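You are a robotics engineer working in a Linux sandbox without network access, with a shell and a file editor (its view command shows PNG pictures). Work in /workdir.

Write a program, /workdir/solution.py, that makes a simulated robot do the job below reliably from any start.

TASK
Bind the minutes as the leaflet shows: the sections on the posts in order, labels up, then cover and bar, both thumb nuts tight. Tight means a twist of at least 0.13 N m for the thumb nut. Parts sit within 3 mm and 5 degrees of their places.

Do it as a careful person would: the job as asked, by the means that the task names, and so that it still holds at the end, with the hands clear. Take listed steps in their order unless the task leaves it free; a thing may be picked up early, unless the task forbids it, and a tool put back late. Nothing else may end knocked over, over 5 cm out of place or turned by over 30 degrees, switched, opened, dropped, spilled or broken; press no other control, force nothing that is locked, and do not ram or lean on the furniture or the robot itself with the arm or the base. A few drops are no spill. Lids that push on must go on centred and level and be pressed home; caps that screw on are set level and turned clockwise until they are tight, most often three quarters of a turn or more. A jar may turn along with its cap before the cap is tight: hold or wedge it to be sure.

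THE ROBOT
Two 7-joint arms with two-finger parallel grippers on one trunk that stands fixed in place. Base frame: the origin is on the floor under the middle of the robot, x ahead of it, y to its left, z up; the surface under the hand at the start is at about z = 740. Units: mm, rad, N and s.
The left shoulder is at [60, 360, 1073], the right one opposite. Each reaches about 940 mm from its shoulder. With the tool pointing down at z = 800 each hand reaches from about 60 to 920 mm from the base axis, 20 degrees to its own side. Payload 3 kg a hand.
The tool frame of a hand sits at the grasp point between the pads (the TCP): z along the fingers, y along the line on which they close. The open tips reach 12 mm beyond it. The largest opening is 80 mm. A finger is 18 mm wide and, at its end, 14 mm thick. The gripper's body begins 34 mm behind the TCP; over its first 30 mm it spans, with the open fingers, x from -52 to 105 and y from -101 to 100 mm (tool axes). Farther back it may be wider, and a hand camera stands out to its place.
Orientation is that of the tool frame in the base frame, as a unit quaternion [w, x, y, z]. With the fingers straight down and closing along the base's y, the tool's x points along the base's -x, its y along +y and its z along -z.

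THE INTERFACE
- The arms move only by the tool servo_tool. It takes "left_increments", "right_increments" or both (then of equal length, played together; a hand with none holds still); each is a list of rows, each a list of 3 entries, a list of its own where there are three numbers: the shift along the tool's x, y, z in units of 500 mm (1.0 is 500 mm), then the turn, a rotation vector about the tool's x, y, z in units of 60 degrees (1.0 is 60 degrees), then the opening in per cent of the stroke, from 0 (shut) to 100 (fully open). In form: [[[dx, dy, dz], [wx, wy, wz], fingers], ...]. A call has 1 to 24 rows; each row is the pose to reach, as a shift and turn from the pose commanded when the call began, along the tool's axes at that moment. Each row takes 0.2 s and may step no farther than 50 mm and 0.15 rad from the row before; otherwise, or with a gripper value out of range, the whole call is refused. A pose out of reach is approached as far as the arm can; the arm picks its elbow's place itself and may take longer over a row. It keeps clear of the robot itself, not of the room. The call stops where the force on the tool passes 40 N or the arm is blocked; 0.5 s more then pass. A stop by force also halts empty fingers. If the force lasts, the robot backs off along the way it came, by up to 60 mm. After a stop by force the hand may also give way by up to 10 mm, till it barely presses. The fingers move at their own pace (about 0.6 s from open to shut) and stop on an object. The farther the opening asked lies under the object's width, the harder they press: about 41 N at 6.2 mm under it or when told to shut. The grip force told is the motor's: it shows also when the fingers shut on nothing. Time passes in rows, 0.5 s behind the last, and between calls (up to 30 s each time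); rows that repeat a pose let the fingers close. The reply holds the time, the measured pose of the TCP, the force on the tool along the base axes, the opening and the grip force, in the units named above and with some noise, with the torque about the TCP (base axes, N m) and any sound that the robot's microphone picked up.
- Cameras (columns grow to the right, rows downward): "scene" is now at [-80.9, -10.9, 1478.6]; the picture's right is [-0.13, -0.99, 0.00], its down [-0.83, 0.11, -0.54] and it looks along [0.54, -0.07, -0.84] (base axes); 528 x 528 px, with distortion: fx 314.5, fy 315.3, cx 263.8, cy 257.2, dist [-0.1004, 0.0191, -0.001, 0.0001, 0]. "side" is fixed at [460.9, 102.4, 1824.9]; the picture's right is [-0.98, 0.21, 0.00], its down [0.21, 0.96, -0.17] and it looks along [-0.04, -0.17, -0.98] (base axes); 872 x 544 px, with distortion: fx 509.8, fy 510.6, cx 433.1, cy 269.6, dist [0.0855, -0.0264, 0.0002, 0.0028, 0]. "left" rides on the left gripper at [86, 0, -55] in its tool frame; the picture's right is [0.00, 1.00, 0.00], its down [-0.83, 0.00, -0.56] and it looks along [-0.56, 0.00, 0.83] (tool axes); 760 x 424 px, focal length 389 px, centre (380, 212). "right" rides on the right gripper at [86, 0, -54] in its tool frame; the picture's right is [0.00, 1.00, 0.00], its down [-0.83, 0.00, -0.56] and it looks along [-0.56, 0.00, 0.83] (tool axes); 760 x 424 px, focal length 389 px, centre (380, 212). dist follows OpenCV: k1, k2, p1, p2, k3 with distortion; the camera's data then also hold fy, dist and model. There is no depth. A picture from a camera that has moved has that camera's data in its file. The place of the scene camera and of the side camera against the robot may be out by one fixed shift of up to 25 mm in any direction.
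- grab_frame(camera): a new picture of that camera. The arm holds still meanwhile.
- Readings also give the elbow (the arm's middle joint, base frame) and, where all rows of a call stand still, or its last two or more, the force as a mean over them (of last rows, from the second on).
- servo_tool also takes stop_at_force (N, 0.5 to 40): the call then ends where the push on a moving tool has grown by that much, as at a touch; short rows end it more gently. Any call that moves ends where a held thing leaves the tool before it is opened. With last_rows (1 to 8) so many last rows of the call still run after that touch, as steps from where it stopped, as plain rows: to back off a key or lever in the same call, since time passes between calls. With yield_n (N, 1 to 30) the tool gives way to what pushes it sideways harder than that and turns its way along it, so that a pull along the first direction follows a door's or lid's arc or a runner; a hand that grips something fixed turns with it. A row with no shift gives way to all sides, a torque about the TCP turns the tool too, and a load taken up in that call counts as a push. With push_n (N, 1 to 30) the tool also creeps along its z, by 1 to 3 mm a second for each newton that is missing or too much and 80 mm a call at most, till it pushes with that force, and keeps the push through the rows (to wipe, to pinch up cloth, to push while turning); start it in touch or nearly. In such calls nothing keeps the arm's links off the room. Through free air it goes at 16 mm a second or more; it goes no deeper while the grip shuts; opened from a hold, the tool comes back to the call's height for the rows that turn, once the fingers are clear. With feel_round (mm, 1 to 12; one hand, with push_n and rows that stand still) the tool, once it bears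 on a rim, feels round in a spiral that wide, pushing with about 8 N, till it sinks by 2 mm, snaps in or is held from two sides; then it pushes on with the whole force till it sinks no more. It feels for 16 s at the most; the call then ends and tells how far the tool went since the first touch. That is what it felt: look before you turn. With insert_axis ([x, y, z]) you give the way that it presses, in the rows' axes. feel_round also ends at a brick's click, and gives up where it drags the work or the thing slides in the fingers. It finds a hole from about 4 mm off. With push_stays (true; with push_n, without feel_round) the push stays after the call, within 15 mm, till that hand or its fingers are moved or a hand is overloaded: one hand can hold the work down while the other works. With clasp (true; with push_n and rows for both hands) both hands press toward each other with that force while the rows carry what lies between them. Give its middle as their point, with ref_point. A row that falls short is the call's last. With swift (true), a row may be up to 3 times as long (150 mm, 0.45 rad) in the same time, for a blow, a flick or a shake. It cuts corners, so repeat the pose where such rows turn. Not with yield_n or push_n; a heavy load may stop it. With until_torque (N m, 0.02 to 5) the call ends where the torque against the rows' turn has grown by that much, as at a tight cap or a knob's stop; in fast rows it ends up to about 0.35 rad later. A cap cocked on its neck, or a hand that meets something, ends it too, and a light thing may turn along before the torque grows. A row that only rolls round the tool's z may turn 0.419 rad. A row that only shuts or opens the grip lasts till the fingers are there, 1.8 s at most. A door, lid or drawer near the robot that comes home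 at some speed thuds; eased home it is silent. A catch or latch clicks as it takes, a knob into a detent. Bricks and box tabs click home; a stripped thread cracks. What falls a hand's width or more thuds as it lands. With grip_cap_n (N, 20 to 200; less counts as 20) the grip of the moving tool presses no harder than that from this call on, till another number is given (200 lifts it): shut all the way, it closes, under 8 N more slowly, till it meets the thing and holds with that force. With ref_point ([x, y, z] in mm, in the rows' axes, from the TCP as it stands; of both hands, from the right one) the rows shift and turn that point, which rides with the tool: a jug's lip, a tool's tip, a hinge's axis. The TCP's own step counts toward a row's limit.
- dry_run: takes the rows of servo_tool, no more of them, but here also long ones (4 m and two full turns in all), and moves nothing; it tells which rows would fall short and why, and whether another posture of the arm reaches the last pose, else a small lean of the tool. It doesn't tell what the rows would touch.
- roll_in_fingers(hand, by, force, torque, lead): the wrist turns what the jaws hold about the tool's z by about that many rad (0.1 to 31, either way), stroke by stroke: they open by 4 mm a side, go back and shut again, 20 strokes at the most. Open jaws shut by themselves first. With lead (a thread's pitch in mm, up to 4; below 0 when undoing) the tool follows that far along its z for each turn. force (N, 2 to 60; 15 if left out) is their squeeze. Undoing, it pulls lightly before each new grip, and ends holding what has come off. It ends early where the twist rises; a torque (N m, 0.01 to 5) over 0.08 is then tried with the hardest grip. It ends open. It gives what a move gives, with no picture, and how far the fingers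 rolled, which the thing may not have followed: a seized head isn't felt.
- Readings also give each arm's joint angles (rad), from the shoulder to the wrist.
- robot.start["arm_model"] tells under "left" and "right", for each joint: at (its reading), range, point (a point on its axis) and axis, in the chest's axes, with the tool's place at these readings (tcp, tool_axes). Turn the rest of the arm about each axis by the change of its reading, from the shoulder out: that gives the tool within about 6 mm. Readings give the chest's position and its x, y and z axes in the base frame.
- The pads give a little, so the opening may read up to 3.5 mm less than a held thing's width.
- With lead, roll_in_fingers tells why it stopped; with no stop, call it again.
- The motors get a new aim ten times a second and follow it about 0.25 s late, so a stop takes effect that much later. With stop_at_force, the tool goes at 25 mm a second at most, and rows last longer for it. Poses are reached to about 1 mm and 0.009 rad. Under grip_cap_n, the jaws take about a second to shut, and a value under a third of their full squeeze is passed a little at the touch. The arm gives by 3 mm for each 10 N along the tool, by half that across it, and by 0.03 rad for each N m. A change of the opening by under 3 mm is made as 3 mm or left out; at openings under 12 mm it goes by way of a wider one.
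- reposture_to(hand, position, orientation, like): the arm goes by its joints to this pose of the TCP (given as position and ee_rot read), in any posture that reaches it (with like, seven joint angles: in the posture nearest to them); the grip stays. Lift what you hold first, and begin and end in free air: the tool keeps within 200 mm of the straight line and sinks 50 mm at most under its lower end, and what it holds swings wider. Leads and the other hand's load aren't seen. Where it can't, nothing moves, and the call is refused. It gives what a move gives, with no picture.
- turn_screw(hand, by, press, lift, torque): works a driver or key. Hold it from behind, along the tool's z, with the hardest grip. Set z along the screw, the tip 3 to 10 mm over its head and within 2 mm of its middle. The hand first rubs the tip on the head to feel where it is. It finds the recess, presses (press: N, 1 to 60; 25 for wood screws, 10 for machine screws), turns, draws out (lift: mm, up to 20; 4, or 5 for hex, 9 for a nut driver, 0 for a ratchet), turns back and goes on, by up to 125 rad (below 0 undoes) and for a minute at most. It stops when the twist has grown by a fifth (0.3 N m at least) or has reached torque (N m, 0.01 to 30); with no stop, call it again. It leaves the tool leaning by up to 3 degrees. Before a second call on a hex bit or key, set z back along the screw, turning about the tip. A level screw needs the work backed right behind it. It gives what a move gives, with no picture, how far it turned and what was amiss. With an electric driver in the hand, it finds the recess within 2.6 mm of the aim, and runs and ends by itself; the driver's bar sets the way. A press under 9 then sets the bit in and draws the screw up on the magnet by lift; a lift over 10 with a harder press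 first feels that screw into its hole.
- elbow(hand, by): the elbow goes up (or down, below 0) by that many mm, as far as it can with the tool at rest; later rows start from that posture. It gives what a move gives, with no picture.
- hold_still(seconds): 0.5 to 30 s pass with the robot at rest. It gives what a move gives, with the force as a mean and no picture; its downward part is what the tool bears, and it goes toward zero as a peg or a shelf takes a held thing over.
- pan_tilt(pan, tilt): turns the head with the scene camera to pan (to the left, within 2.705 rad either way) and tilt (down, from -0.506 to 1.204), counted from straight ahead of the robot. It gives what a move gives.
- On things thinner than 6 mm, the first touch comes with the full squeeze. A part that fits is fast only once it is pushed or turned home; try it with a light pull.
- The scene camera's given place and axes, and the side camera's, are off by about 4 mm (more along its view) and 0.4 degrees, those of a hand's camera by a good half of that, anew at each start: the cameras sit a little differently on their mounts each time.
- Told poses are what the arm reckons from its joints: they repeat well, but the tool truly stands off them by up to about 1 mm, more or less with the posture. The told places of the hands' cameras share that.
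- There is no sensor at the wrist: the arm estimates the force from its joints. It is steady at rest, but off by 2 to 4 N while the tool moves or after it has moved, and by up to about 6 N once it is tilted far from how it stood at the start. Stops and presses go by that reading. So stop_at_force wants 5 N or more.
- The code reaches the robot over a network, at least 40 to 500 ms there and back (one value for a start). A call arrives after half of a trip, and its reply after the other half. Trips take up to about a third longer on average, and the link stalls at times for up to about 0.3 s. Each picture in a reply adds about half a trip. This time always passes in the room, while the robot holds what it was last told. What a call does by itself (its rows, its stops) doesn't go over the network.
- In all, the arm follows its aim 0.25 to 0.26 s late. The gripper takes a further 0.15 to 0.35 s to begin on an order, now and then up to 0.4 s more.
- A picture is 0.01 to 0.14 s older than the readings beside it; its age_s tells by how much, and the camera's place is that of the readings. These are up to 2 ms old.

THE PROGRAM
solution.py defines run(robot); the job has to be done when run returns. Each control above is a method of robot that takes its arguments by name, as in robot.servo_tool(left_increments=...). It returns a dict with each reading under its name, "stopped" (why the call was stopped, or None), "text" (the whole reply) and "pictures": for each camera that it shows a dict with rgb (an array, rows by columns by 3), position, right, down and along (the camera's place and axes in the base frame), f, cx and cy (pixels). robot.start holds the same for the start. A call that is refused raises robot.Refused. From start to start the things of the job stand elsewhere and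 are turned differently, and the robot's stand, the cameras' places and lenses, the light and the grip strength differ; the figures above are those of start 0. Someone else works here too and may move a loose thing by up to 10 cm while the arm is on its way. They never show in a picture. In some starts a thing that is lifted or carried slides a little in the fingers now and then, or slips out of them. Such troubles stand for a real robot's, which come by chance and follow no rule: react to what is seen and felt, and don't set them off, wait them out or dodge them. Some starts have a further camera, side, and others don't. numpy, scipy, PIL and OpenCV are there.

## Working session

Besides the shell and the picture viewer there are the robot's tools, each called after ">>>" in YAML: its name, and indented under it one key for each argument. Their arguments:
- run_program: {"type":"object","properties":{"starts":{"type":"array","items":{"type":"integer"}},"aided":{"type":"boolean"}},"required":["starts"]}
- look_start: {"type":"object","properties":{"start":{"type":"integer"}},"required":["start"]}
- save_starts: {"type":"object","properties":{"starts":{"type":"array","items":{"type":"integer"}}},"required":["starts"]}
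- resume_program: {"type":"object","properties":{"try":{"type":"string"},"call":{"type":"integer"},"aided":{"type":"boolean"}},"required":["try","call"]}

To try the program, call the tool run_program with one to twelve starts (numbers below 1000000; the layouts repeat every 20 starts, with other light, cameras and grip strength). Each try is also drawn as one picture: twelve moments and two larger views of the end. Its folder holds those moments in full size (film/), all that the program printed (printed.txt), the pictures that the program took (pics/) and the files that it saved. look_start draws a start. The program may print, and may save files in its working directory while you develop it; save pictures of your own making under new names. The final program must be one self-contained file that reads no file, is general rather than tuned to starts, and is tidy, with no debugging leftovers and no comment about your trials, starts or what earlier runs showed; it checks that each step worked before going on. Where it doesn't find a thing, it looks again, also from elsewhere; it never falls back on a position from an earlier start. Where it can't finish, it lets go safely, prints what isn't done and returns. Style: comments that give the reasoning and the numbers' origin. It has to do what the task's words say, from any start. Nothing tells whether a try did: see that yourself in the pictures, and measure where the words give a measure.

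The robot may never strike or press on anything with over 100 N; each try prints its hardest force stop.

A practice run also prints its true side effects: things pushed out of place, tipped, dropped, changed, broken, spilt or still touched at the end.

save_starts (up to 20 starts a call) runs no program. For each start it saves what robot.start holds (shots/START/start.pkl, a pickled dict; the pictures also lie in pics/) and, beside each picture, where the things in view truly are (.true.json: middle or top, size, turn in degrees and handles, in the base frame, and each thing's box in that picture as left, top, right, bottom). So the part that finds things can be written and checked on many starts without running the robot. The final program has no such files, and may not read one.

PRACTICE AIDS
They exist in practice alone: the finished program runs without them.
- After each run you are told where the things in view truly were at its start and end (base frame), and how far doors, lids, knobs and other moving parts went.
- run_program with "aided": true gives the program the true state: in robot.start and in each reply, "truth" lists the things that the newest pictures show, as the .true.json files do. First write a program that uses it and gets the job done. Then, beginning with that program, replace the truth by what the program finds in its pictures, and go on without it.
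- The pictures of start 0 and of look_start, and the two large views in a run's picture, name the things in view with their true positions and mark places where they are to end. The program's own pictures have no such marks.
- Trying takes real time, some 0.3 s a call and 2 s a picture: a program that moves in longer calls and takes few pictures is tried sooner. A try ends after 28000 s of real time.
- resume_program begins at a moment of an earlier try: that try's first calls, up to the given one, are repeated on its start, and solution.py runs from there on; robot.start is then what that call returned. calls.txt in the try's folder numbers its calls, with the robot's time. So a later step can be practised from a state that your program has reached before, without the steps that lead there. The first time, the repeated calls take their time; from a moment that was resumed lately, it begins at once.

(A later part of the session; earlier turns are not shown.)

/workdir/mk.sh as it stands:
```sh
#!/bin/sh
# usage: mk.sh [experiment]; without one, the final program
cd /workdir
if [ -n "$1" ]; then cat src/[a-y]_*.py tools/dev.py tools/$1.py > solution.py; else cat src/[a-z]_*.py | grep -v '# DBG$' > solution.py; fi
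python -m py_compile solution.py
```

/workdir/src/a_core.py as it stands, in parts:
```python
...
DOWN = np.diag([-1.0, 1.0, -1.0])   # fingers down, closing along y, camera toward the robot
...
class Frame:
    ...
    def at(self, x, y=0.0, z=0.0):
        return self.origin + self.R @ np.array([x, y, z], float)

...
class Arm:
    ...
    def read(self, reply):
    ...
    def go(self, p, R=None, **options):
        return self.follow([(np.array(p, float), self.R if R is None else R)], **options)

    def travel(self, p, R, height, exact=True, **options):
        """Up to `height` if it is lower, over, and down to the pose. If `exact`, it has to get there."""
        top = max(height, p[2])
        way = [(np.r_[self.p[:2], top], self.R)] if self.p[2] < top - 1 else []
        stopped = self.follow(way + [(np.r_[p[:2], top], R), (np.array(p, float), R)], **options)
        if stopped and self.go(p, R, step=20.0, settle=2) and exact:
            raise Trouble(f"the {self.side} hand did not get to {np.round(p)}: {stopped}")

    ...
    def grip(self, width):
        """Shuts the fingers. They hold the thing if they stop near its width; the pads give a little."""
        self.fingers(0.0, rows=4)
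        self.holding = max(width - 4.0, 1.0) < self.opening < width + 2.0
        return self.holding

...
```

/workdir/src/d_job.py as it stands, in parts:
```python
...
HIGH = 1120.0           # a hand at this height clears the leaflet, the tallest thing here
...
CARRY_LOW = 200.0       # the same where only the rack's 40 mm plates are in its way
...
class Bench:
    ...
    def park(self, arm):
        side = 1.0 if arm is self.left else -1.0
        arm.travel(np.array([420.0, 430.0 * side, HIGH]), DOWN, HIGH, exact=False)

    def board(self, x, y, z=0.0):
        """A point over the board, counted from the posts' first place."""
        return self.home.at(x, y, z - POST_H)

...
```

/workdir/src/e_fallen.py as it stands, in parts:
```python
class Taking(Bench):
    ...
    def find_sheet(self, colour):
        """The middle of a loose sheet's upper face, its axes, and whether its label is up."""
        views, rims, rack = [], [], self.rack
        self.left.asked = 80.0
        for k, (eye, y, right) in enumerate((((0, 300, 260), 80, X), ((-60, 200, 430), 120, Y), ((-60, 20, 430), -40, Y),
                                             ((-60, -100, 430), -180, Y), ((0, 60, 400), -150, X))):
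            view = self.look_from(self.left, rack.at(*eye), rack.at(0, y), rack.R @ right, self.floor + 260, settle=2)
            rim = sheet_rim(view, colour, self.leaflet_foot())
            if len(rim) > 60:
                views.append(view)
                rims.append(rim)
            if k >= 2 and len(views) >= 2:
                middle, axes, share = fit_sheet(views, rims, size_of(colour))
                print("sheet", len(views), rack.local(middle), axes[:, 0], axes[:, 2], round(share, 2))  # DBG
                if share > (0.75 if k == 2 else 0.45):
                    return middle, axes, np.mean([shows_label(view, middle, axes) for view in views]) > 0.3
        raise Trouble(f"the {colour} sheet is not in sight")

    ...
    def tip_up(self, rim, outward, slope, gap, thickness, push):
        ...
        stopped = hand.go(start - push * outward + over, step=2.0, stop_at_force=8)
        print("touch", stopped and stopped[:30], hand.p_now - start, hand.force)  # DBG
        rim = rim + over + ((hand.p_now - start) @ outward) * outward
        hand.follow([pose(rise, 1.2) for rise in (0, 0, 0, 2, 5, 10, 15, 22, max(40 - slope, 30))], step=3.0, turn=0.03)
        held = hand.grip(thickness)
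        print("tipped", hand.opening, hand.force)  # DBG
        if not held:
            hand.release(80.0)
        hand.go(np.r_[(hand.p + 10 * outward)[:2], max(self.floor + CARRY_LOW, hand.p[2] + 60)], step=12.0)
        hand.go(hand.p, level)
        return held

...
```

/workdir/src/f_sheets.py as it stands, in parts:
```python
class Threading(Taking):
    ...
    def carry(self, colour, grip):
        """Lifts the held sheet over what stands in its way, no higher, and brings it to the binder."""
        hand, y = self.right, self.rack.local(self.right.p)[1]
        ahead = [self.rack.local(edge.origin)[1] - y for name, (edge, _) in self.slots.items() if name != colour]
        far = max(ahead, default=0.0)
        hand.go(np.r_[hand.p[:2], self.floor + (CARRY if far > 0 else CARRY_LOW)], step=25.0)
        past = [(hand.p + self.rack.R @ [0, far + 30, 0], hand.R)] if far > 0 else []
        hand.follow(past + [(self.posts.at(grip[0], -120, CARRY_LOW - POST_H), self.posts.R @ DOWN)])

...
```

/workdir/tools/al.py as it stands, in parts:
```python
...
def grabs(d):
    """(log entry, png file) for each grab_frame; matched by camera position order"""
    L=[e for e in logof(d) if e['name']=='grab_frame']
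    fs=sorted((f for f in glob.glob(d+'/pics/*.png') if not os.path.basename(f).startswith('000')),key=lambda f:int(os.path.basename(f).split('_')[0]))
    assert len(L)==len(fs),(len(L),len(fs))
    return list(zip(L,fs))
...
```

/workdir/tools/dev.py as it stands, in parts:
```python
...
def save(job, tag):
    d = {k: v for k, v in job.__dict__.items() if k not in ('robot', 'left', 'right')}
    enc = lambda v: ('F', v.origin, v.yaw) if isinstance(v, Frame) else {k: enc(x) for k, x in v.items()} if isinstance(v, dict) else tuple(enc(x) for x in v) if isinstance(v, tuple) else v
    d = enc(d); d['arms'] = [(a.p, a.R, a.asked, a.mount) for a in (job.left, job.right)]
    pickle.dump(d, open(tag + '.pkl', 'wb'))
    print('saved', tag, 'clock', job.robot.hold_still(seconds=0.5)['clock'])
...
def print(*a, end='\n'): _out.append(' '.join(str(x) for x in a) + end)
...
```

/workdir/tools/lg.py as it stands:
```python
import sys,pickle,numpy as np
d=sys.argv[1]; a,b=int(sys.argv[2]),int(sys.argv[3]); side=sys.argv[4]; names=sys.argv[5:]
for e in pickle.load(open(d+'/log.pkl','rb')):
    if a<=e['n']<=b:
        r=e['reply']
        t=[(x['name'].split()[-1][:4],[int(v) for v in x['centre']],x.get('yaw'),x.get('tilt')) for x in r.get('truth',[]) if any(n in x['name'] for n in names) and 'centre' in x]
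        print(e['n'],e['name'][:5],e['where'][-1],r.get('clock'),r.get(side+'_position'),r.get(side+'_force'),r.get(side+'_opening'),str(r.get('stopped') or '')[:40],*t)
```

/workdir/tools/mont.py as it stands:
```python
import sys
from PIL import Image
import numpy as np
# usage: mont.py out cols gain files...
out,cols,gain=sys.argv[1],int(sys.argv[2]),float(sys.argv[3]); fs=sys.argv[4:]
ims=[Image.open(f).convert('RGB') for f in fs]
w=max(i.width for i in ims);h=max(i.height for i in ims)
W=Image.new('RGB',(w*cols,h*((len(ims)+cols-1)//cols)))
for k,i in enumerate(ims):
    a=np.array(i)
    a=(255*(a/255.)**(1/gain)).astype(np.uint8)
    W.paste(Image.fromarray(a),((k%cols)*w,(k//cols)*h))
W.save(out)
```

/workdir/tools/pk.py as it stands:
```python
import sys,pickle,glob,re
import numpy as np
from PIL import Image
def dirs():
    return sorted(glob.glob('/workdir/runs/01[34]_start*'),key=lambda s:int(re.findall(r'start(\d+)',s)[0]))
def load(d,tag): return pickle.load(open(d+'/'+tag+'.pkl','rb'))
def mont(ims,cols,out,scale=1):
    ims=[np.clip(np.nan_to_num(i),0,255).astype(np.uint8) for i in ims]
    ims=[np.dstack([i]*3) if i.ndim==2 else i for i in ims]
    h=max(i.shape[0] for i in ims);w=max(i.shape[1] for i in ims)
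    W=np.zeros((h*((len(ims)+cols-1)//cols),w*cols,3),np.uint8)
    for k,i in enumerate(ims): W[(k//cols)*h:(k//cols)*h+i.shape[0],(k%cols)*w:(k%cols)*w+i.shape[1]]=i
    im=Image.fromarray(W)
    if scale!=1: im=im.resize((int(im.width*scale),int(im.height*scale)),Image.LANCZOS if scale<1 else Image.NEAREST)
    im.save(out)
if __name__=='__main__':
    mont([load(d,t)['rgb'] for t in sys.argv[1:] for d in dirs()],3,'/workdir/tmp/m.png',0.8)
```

```bash
cd /workdir && python - <<'E'
import pickle,numpy as np
L=pickle.load(open('runs/042_start100/log.pkl','rb'))
for e in L:
    r=e['reply']
    if e['n'] in (64,65,66,67,77,78,79,80,81,82) and 'right_position' in r: print(e['n'],e['where'][-1],r['left_position'],r['right_position'],r['right_elbow'],r['right_force'],np.round(r['right_joint angles'],1),(r['stopped'] or '')[:170])
E
cut -c1-100 runs/043_start127/calls.txt | sed -n '25,60p' | awk '{printf "%s ",$0; if(NR%4==0)print ""}'
```

```text
65 look_from [403.5, -254.7, 1093.8] [420.5, -443.3, 1121.4] [-28.1, -281.0, 1378.2] [-1.7, -0.3, -1.6] [-0.5 -0.6  0.3  2.5  0.2  1.2 -0.4] stopped in row 4 (left hand): the force on the tool passed its limit at 62 N (the readings are from after the stop) (hand on the other arm); the commanded pose is now the
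66 look_from [407.5, -269.4, 1093.8] [421.1, -455.4, 1120.7] [-22.1, -285.9, 1380.0] [-0.4, -0.8, -3.5] [-0.6 -0.6  0.2  2.5  0.2  1.2 -0.4] stopped in row 3 (left hand): the force on the tool passed its limit at 54 N (the readings are from after the stop) (hand on the other arm); the commanded pose is now the
77 tip_up [422.5, 138.4, 890.5] [437.3, 11.6, 842.1] [272.8, -333.1, 1319.0] [-1.0, -0.7, -1.0] [-0.2  0.5  1.   2.4  1.   0.  -0.4] 
78 tip_up [422.5, 138.4, 890.5] [438.4, 35.8, 874.1] [246.9, -316.8, 1338.0] [-1.3, -0.8, -1.6] [-0.1  0.4  1.   2.4  1.   0.1 -0.2] 
79 grip [422.5, 138.4, 890.5] [438.6, 35.9, 874.5] [248.0, -317.9, 1336.9] [-2.1, -0.2, -0.3] [-0.1  0.4  1.   2.4  1.   0.1 -0.3] 
80 tip_up [422.6, 138.3, 890.5] [438.1, 26.2, 948.4] [159.1, -312.0, 1380.2] [-1.3, 0.7, -3.4] [-0.2  0.1  1.   2.4  1.   0.4 -0.1] 
81 tip_up [422.6, 138.5, 890.5] [438.1, 25.8, 948.5] [161.0, -302.0, 1377.9] [-1.3, 0.1, -2.5] [0.  0.1 0.8 2.3 0.1 0.6 0.7] stopped in row 5 (right hand): the force on the tool passed its limit at 40 N (the readings are from after the stop); the commanded pose is now the measured one
82 look_from [422.5, 138.6, 890.5] [438.1, 25.9, 948.6] [161.0, -302.0, 1377.9] [-1.3, 0.0, -2.4] [0.  0.1 0.8 2.3 0.1 0.6 0.7] 
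25 57.4 s servo_tool 26 57.9 s grab_frame 27 61.4 s servo_tool 28 61.9 s grab_frame 
29 66.5 s servo_tool 30 66.8 s grab_frame 31 70.6 s servo_tool 32 71.1 s grab_frame 
33 75.2 s servo_tool 34 75.6 s grab_frame 35 77.8 s servo_tool 36 80.0 s servo_tool 
37 81.6 s servo_tool 38 86.9 s servo_tool 39 87.3 s grab_frame 40 90.0 s servo_tool 
41 90.5 s grab_frame 42 92.0 s servo_tool 43 92.5 s grab_frame 44 93.2 s dry_run 
45 96.7 s servo_tool 46 97.2 s grab_frame 47 98.7 s servo_tool 48 100.9 s servo_tool 
49 103.0 s servo_tool 50 104.9 s servo_tool 51 106.6 s servo_tool 52 108.3 s servo_tool 
53 110.2 s servo_tool 54 111.3 s servo_tool 55 114.1 s servo_tool 56 114.6 s grab_frame 
57 118.8 s servo_tool 58 119.2 s grab_frame 59 121.1 s servo_tool 60 123.2 s servo_tool 
```

```bash
cd /workdir && python tools/mont.py /tmp/m.png 3 1.3 shots/0/pics/*scene.png shots/6/pics/*scene.png shots/15/pics/*scene.png 2>&1 | tail -1; ls shots/0/pics
```

```text
000_left.json
000_left.png
000_left.true.json
000_right.json
000_right.png
000_right.true.json
000_scene.json
000_scene.png
000_scene.true.json
000_side.json
000_side.png
000_side.true.json
```

View /tmp/m.png

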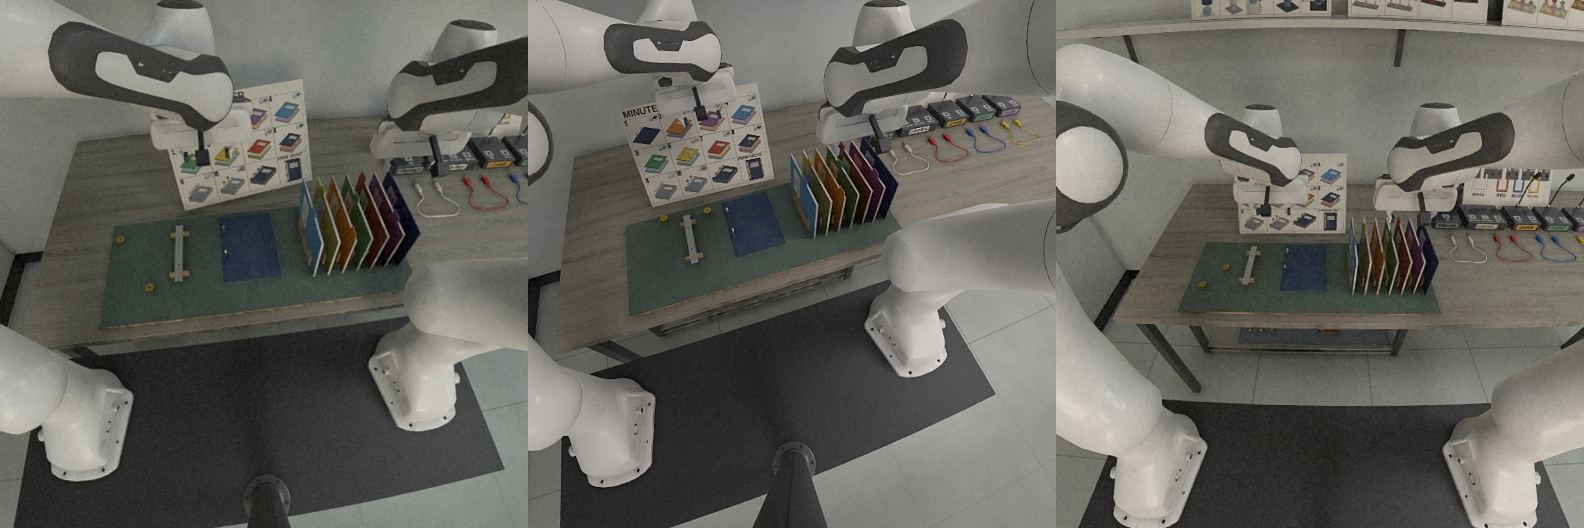

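```bash
cd /workdir && python - <<'E'
p='/workdir/src/e_fallen.py'; s=open(p).read()
s=s.replace("hand.go(np.r_[(hand.p + 10 * outward)[:2], max(self.floor + CARRY_LOW, hand.p[2] + 60)], step=12.0)","hand.go(np.r_[(hand.p + 60 * outward)[:2], max(self.floor + CARRY_LOW, hand.p[2] + 70)], step=15.0)")
s=s.replace("((-60, -100, 430), -180, Y), ((0, 60, 400), -150, X))","((-60, -50, 450), -170, Y), ((0, 60, 400), -150, X))")
s=s.replace("if share > (0.75 if k == 2 else 0.45):","if share > (0.65 if k == 2 else 0.45):")
open(p,'w').write(s)
p='/workdir/src/f_sheets.py'; s=open(p).read()
s=s.replace("self.posts.at(grip[0], -120,","self.posts.at(grip[0], -150,")
open(p,'w').write(s)
p='/workdir/src/d_job.py'; s=open(p).read()
s=s.replace('''        side = 1.0 if arm is self.left else -1.0
        arm.travel(np.array([420.0, 430.0 * side, HIGH]), DOWN, HIGH, exact=False)''','''        """Far enough out that the other hand is free over the whole board."""
        y = self.home.origin[1] if self.home else 0.0
        arm.travel(np.array([420.0, y + 400 if arm is self.left else y - 600, HIGH]), DOWN, HIGH, exact=False)''')
open(p,'w').write(s)
p='/workdir/tools/dev.py'; s=open(p).read()
s=s.replace("if k not in ('robot', 'left', 'right')}","if k not in ('robot', 'left', 'right') and not callable(v)}")
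open(p,'w').write(s)
E
./mk.sh x9
```

```text
(no output)
```

>>> run_program:
  starts: [115,118,119,126]
  aided: true

```text
start 115: the program ran to its end; ended at 582 s after 314 calls; force stops 0; side effects: none; picture: runs/044_start115/film.png
truly, at the start (base frame, mm): orange section middle [608.0, -168.0, 829.0], turned 44.0 degrees; purple section middle [608.0, -285.0, 829.0], turned 43.0 degrees; blue section middle [608.0, -90.0, 829.0], turned 42.0 degrees; green section middle [608.0, -207.0, 829.0], turned 42.0 degrees; yellow section middle [608.0, -129.0, 829.0], turned 41.0 degrees; red section middle [608.0, -246.0, 829.0], turned 40.0 degrees; binder cover middle [608.0, -324.0, 825.0], turned -55.0 degrees; clamp bar middle [618.0, 260.0, 763.0], turned -90.0 degrees; thumb nut middle [605.0, 342.0, 756.0], turned 69.0 degrees; thumb nut middle [525.0, 402.0, 756.0], turned 100.0 degrees; binder leaflet middle [906.0, 130.0, 873.0], turned -89.0 degrees; binder back middle [623.0, 70.0, 774.0], turned -90.0 degrees; binding board middle [588.0, 50.0, 764.0], turned -90.0 degrees; white lead middle [694.0, -540.0, 743.0]; white plug middle [785.0, -504.0, 747.0], turned -90.0 degrees
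truly, at the end (base frame, mm): orange section middle [624.0, 142.0, 755.0], turned -91.0 degrees; purple section middle [619.0, -157.0, 911.0], turned 112.0 degrees; blue section middle [607.0, -90.0, 829.0], turned 90.0 degrees; green section middle [608.0, -208.0, 829.0], turned -68.0 degrees; yellow section middle [607.0, -130.0, 829.0], turned 89.0 degrees; red section middle [608.0, -246.0, 829.0], turned 46.0 degrees; binder cover middle [608.0, -324.0, 825.0], turned -41.0 degrees; clamp bar middle [618.0, 260.0, 763.0], turned -90.0 degrees; thumb nut middle [605.0, 342.0, 756.0], turned 69.0 degrees; thumb nut middle [525.0, 402.0, 756.0], turned 100.0 degrees; binding board middle [588.0, 50.0, 764.0], turned -90.0 degrees; binder back middle [624.0, 148.0, 774.0], turned -91.0 degrees; binder leaflet middle [906.0, 130.0, 873.0], turned -89.0 degrees



orange y78 t0 @42 D(161,9,0) D(152,9,3) D(88,9,2) ok 
purple y-120 t0 @127 D(-82,153,-12) D(-76,165,-2) D(-77,164,-3) D(-77,165,-3) D(-76,166,-3) D(-75,166,-3) D(-72,166,-3) D(-72,166,-3) D(-73,165,-3) D(-72,166,-3) D(-75,166,-3) D(-75,166,-3) D(-72,166,-3) FAILED 313 py", line 1163, in bind
    raise Trouble(f"the {colour} sheet did not go on the posts")
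<run_path>.Trouble: the purple sheet did not go on the posts
 0 hook fails

start 118: the program ran to its end; ended at 527 s after 237 calls; force stops 3, the hardest at 40 N; side effects: none; picture: runs/044_start118/film.png
truly, at the start (base frame, mm): orange section middle [458.0, -118.0, 829.0], turned 37.0 degrees; purple section middle [458.0, -235.0, 829.0], turned 36.0 degrees; blue section middle [458.0, -40.0, 829.0], turned 36.0 degrees; green section middle [458.0, -157.0, 829.0], turned 35.0 degrees; yellow section middle [458.0, -79.0, 829.0], turned 35.0 degrees; red section middle [458.0, -196.0, 829.0], turned 34.0 degrees; binder cover middle [458.0, -274.0, 825.0], turned -49.0 degrees; clamp bar middle [468.0, 310.0, 763.0], turned -90.0 degrees; thumb nut middle [452.0, 436.0, 756.0], turned -20.0 degrees; thumb nut middle [538.0, 351.0, 756.0], turned -36.0 degrees; white plug middle [635.0, -454.0, 747.0], turned -90.0 degrees; loudspeaker middle [763.0, -450.0, 816.0], turned -90.0 degrees; binder back middle [473.0, 120.0, 774.0], turned -90.0 degrees; white lead middle [544.0, -490.0, 743.0]; binder leaflet middle [741.0, 52.0, 873.0], turned -94.0 degrees; binding board middle [438.0, 100.0, 764.0], turned -90.0 degrees
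truly, at the end (base frame, mm): orange section middle [472.0, 71.0, 807.0], turned 92.0 degrees; purple section middle [448.0, -177.0, 829.0], turned 38.0 degrees; blue section middle [453.0, 16.0, 830.0], turned -91.0 degrees; green section middle [450.0, -100.0, 829.0], turned 37.0 degrees; yellow section middle [453.0, -21.0, 829.0], turned 37.0 degrees; red section middle [449.0, -138.0, 829.0], turned 36.0 degrees; binder cover middle [447.0, -216.0, 825.0], turned -46.0 degrees; clamp bar middle [472.0, 364.0, 763.0], turned -91.0 degrees; thumb nut middle [459.0, 491.0, 756.0], turned -21.0 degrees; thumb nut middle [543.0, 404.0, 756.0], turned -37.0 degrees; binding board middle [437.0, 158.0, 764.0], turned -91.0 degrees; binder back middle [475.0, 252.0, 774.0], turned -91.0 degrees; binder leaflet middle [741.0, 52.0, 873.0], turned -94.0 degrees; white lead middle [544.0, -490.0, 743.0]; white plug middle [635.0, -454.0, 747.0], turned -90.0 degrees; white plug middle [635.0, -526.0, 747.0], turned -90.0 degrees



orange y-6 t0 @42 D(43,69,-57) D(102,69,-57) D(104,68,-54) D(106,67,-53) D(106,67,-52) D(107,66,-51) D(108,65,-51) D(109,64,-50) D(109,65,-50) D(109,65,-50) D(109,65,-50) D(109,65,-50) D(109,65,-50) FAILED 236 py", line 1163, in bind
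    raise Trouble(f"the {colour} sheet did not go on the posts")
<run_path>.Trouble: the orange sheet did not go on the posts
 0 hook fails

start 119: the program ran to its end; ended at 428 s after 189 calls; force stops 0; side effects: none; picture: runs/044_start119/film.png
truly, at the start (base frame, mm): orange section middle [608.0, -218.0, 829.0], turned 40.0 degrees; purple section middle [608.0, -335.0, 829.0], turned 39.0 degrees; blue section middle [608.0, -140.0, 829.0], turned 38.0 degrees; green section middle [608.0, -257.0, 829.0], turned 38.0 degrees; yellow section middle [608.0, -179.0, 829.0], turned 37.0 degrees; red section middle [608.0, -296.0, 829.0], turned 36.0 degrees; binder cover middle [608.0, -374.0, 825.0], turned -54.0 degrees; clamp bar middle [618.0, 210.0, 763.0], turned -90.0 degrees; thumb nut middle [619.0, 128.0, 756.0], turned -55.0 degrees; thumb nut middle [564.0, 266.0, 756.0], turned 57.0 degrees; binder back middle [623.0, 20.0, 774.0], turned -90.0 degrees; binding board middle [588.0, 0.0, 764.0], turned -90.0 degrees; white lead middle [694.0, -590.0, 743.0]; white plug middle [785.0, -554.0, 747.0], turned -90.0 degrees; white plug middle [785.0, -626.0, 747.0], turned -90.0 degrees
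truly, at the end (base frame, mm): orange section middle [610.0, 168.0, 819.0], turned 100.0 degrees; purple section middle [594.0, -59.0, 829.0], turned -78.0 degrees; blue section middle [588.0, 133.0, 830.0], turned -89.0 degrees; green section middle [592.0, 18.0, 829.0], turned -77.0 degrees; yellow section middle [591.0, 96.0, 829.0], turned -73.0 degrees; red section middle [593.0, -21.0, 829.0], turned -77.0 degrees; binder cover middle [595.0, -98.0, 825.0], turned -88.0 degrees; clamp bar middle [597.0, 472.0, 763.0], turned -89.0 degrees; thumb nut middle [594.0, 576.0, 756.0], turned -48.0 degrees; thumb nut middle [541.0, 531.0, 756.0], turned 59.0 degrees; binder leaflet middle [910.0, -6.0, 873.0], turned -82.0 degrees



orange y-6 t1 @53 D(43,72,-61) D(89,72,-60) D(137,73,-62) D(185,74,-62) D(229,74,-63) D(271,75,-65) FAILED 188  "solution.py", line 912, in find_sheet
    raise Trouble(f"the {colour} sheet is not in sight")
<run_path>.Trouble: the orange sheet is not in sight
 0 hook fails

start 126: the program ran to its end; ended at 303 s after 177 calls; force stops 1, the hardest at 40 N; side effects: none; picture: runs/044_start126/film.png
truly, at the start (base frame, mm): orange section middle [458.0, -318.0, 829.0], turned 31.0 degrees; purple section middle [458.0, -435.0, 829.0], turned 31.0 degrees; blue section middle [458.0, -240.0, 829.0], turned 30.0 degrees; green section middle [458.0, -357.0, 829.0], turned 30.0 degrees; yellow section middle [458.0, -279.0, 829.0], turned 29.0 degrees; red section middle [458.0, -396.0, 829.0], turned 29.0 degrees; binder cover middle [458.0, -474.0, 825.0], turned -45.0 degrees; clamp bar middle [468.0, 110.0, 763.0], turned -90.0 degrees; thumb nut middle [573.0, 180.0, 756.0], turned -161.0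 degrees; thumb nut middle [557.0, 43.0, 756.0], turned -68.0 degrees; binder back middle [473.0, -80.0, 774.0], turned -90.0 degrees; binding board middle [438.0, -100.0, 764.0], turned -90.0 degrees; binder leaflet middle [741.0, 5.0, 873.0], turned -92.0 degrees
truly, at the end (base frame, mm): orange section middle [472.0, -7.0, 755.0], turned -91.0 degrees; purple section middle [459.0, -369.0, 829.0], turned 90.0 degrees; blue section middle [458.0, -240.0, 829.0], turned 42.0 degrees; green section middle [458.0, -355.0, 830.0], turned 90.0 degrees; yellow section middle [458.0, -279.0, 829.0], turned 41.0 degrees; red section middle [458.0, -396.0, 829.0], turned 89.0 degrees; binder cover middle [458.0, -474.0, 825.0], turned -38.0 degrees; clamp bar middle [468.0, 110.0, 763.0], turned -90.0 degrees; thumb nut middle [573.0, 180.0, 756.0], turned -161.0 degrees; thumb nut middle [468.0, 209.0, 756.0], turned -69.0 degrees; binding board middle [438.0, -100.0, 764.0], turned -90.0 degrees; white lead middle [544.0, -690.0, 743.0]; white plug middle [635.0, -654.0, 747.0], turned -90.0 degrees; white plug middle [635.0, -726.0, 747.0], turned -90.0 degrees



orange y54 t0 @53 D(145,8,3) D(85,9,2) ok 
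purple y-122 t0 @123 D(-192,-9,76) D(-173,32,77) FAILED 176  "solution.py", line 912, in find_sheet
    raise Trouble(f"the {colour} sheet is not in sight")
<run_path>.Trouble: the purple sheet is not in sight
 0 hook fails
```

```bash
cd /workdir && python - <<'E'
import pickle,numpy as np,glob
for f in sorted(glob.glob('runs/*/log.pkl')):
    try: L=[e for e in pickle.load(open(f,'rb')) if 'right_position' in e['reply']]
    except Exception as ex: continue
    for i,e in enumerate(L):
        r=e['reply']
        if 'left the tool' in (r.get('stopped') or ''):
            side='right' if 'right' in r['stopped'][:40] else 'left'
            b=[x['centre'] for q in L for x in q['reply'].get('truth',[]) if 'board' in x['name']]
            b=np.array(b[0]) if b else np.zeros(3)
            k=i
            while k>0 and L[k-1]['reply'][side+'_opening']<25 and L[k-1]['reply'][side+'_grasp_force']>5: k-=1
            g=L[k]['reply']
            print(f[5:-8],e['n'],e['where'][-1],side,'grip at',np.round(np.array(g[side+'_position'])-b+[0,140,15]),'lost at',np.round(np.array(r[side+'_position'])-b+[0,140,15]))
E
```

```text
024_start4 321 stroke left grip at [ -6. 224.  53.] lost at [ -5. 223.  53.]
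026_start10 72 hook right grip at [  18. -194.  140.] lost at [ 22. -97. 326.]
026_start11 104 pick_sheet right grip at [   4. -120.  140.] lost at [   4. -121.  224.]
026_start12 93 pick_sheet right grip at [ 32.   0. 141.] lost at [ 31.   0. 231.]
026_start9 28 pick_nut left grip at [109. 286.  16.] lost at [110. 286.  92.]
026_start9 39 clear_nuts left grip at [124. 503.  16.] lost at [ 30. 452.  86.]
027_start28 60 <lambda> right grip at [  20. -156.  141.] lost at [  20. -155.  232.]
027_start30 6 <lambda> right grip at [ 20. -78. 141.] lost at [ 35. 130. 326.]
027_start30 34 <lambda> right grip at [   9. -116.  141.] lost at [ 23. 100. 326.]
028_start7 113 hook right grip at [   5. -119.  142.] lost at [ 20. 134. 326.]
028_start8 39 hook right grip at [ 21. -77. 140.] lost at [ 33. 116. 325.]
031_start109 28 pick_nut left grip at [110. 284.  16.] lost at [110. 284.  87.]
031_start109 42 pick_nut left grip at [ 25. 293.  16.] lost at [ 26. 293.  79.]
```

```bash
cd /workdir && python tools/lg.py runs/044_start115 136 160 left purple | grep -v grab | cut -c1-190 | head -24; python - <<'E'
exec(open('/workdir/tools/al.py').read())
ims=[]
for d,n in (('044_start115',128),('044_start118',43),('044_start126',124)):
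    G=[f for e,f in grabs('runs/'+d) if e['n']>n][:3]
    ims.append(np.hstack([cv2.resize(np.array(Image.open(f).convert('RGB')),None,fx=.66,fy=.66,interpolation=cv2.INTER_AREA) for f in G]))
Image.fromarray(np.vstack(ims)).save('/tmp/m.png')
E
```

```text
136 servo look_from 247.7 [594.3, -97.5, 1115.4] [1.1, 4.0, 1.1] 80.1  ('sect', [602, -163, 910], 87.0, 175)
137 servo look_from 248.5 [593.5, -100.3, 1114.2] [0.1, 4.1, -0.8] 80.1  ('sect', [602, -163, 910], 87.0, 175)
139 servo mend 253.6 [624.9, 231.2, 889.7] [0.1, 2.9, -0.7] 80.1  ('sect', [602, -163, 910], 87.0, 175)
141 servo drag 257.3 [599.3, -171.5, 927.3] [1.1, 4.0, 1.5] 50.2  ('sect', [602, -164, 911], 87.0, 178)
142 servo drag 258.5 [599.4, -171.4, 927.0] [1.8, 2.7, 2.2] 49.9 stopped in row 3 (left hand): the force  ('sect', [602, -164, 912], 87.0, 178)
143 servo drag 260.6 [602.1, -144.7, 927.6] [0.7, 3.4, 0.0] 49.9 stopped in row 8 (left hand): the force  ('sect', [607, -156, 910], 96.0, 175)
144 servo drag 262.1 [602.5, -145.1, 996.6] [1.3, 2.2, 0.6] 79.8  ('sect', [607, -158, 910], 96.0, 174)
145 servo play2 263.3 [602.5, -145.0, 996.5] [1.2, 2.1, 0.7] 79.8  ('sect', [607, -158, 910], 96.0, 174)
146 servo play2 264.3 [602.5, -145.0, 996.5] [1.3, 2.2, 0.6] 79.8  ('sect', [607, -158, 910], 96.0, 174)
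147 servo look_from 267.4 [605.5, 119.6, 962.8] [1.7, 2.7, -0.2] 79.8  ('sect', [607, -158, 910], 96.0, 174)
149 servo look_from 272.2 [598.5, 93.1, 1092.7] [0.9, 2.9, -0.1] 79.8  ('sect', [607, -158, 910], 96.0, 174)
151 servo look_from 274.7 [598.9, -83.0, 1091.4] [1.6, 3.3, -0.1] 79.8  ('sect', [607, -158, 910], 96.0, 174)
153 servo mend 279.5 [623.9, 232.1, 891.2] [0.9, 3.0, -1.6] 79.8  ('sect', [607, -158, 910], 96.0, 174)
155 servo drag 283.2 [608.1, -166.2, 934.5] [0.9, 2.3, -0.5] 49.9  ('sect', [607, -158, 910], 96.0, 174)
156 servo drag 284.7 [609.1, -166.1, 927.3] [1.9, 1.6, 1.6] 49.9 stopped in row 4 (left hand): the force  ('sect', [607, -158, 912], 96.0, 179)
157 servo drag 287.1 [604.3, -125.4, 926.5] [-1.1, -2.4, 5.3] 50.2  ('sect', [609, -153, 912], 100.0, 179)
158 servo drag 288.6 [604.7, -123.8, 993.9] [1.2, 3.4, -0.6] 80.1  ('sect', [609, -158, 910], 100.0, 174)
159 servo play2 289.8 [604.8, -123.8, 993.9] [1.2, 3.3, -0.6] 80.1  ('sect', [609, -158, 910], 100.0, 174)
160 servo play2 290.9 [604.8, -123.8, 993.9] [1.1, 3.2, -0.6] 80.1  ('sect', [609, -158, 910], 100.0, 174)
```

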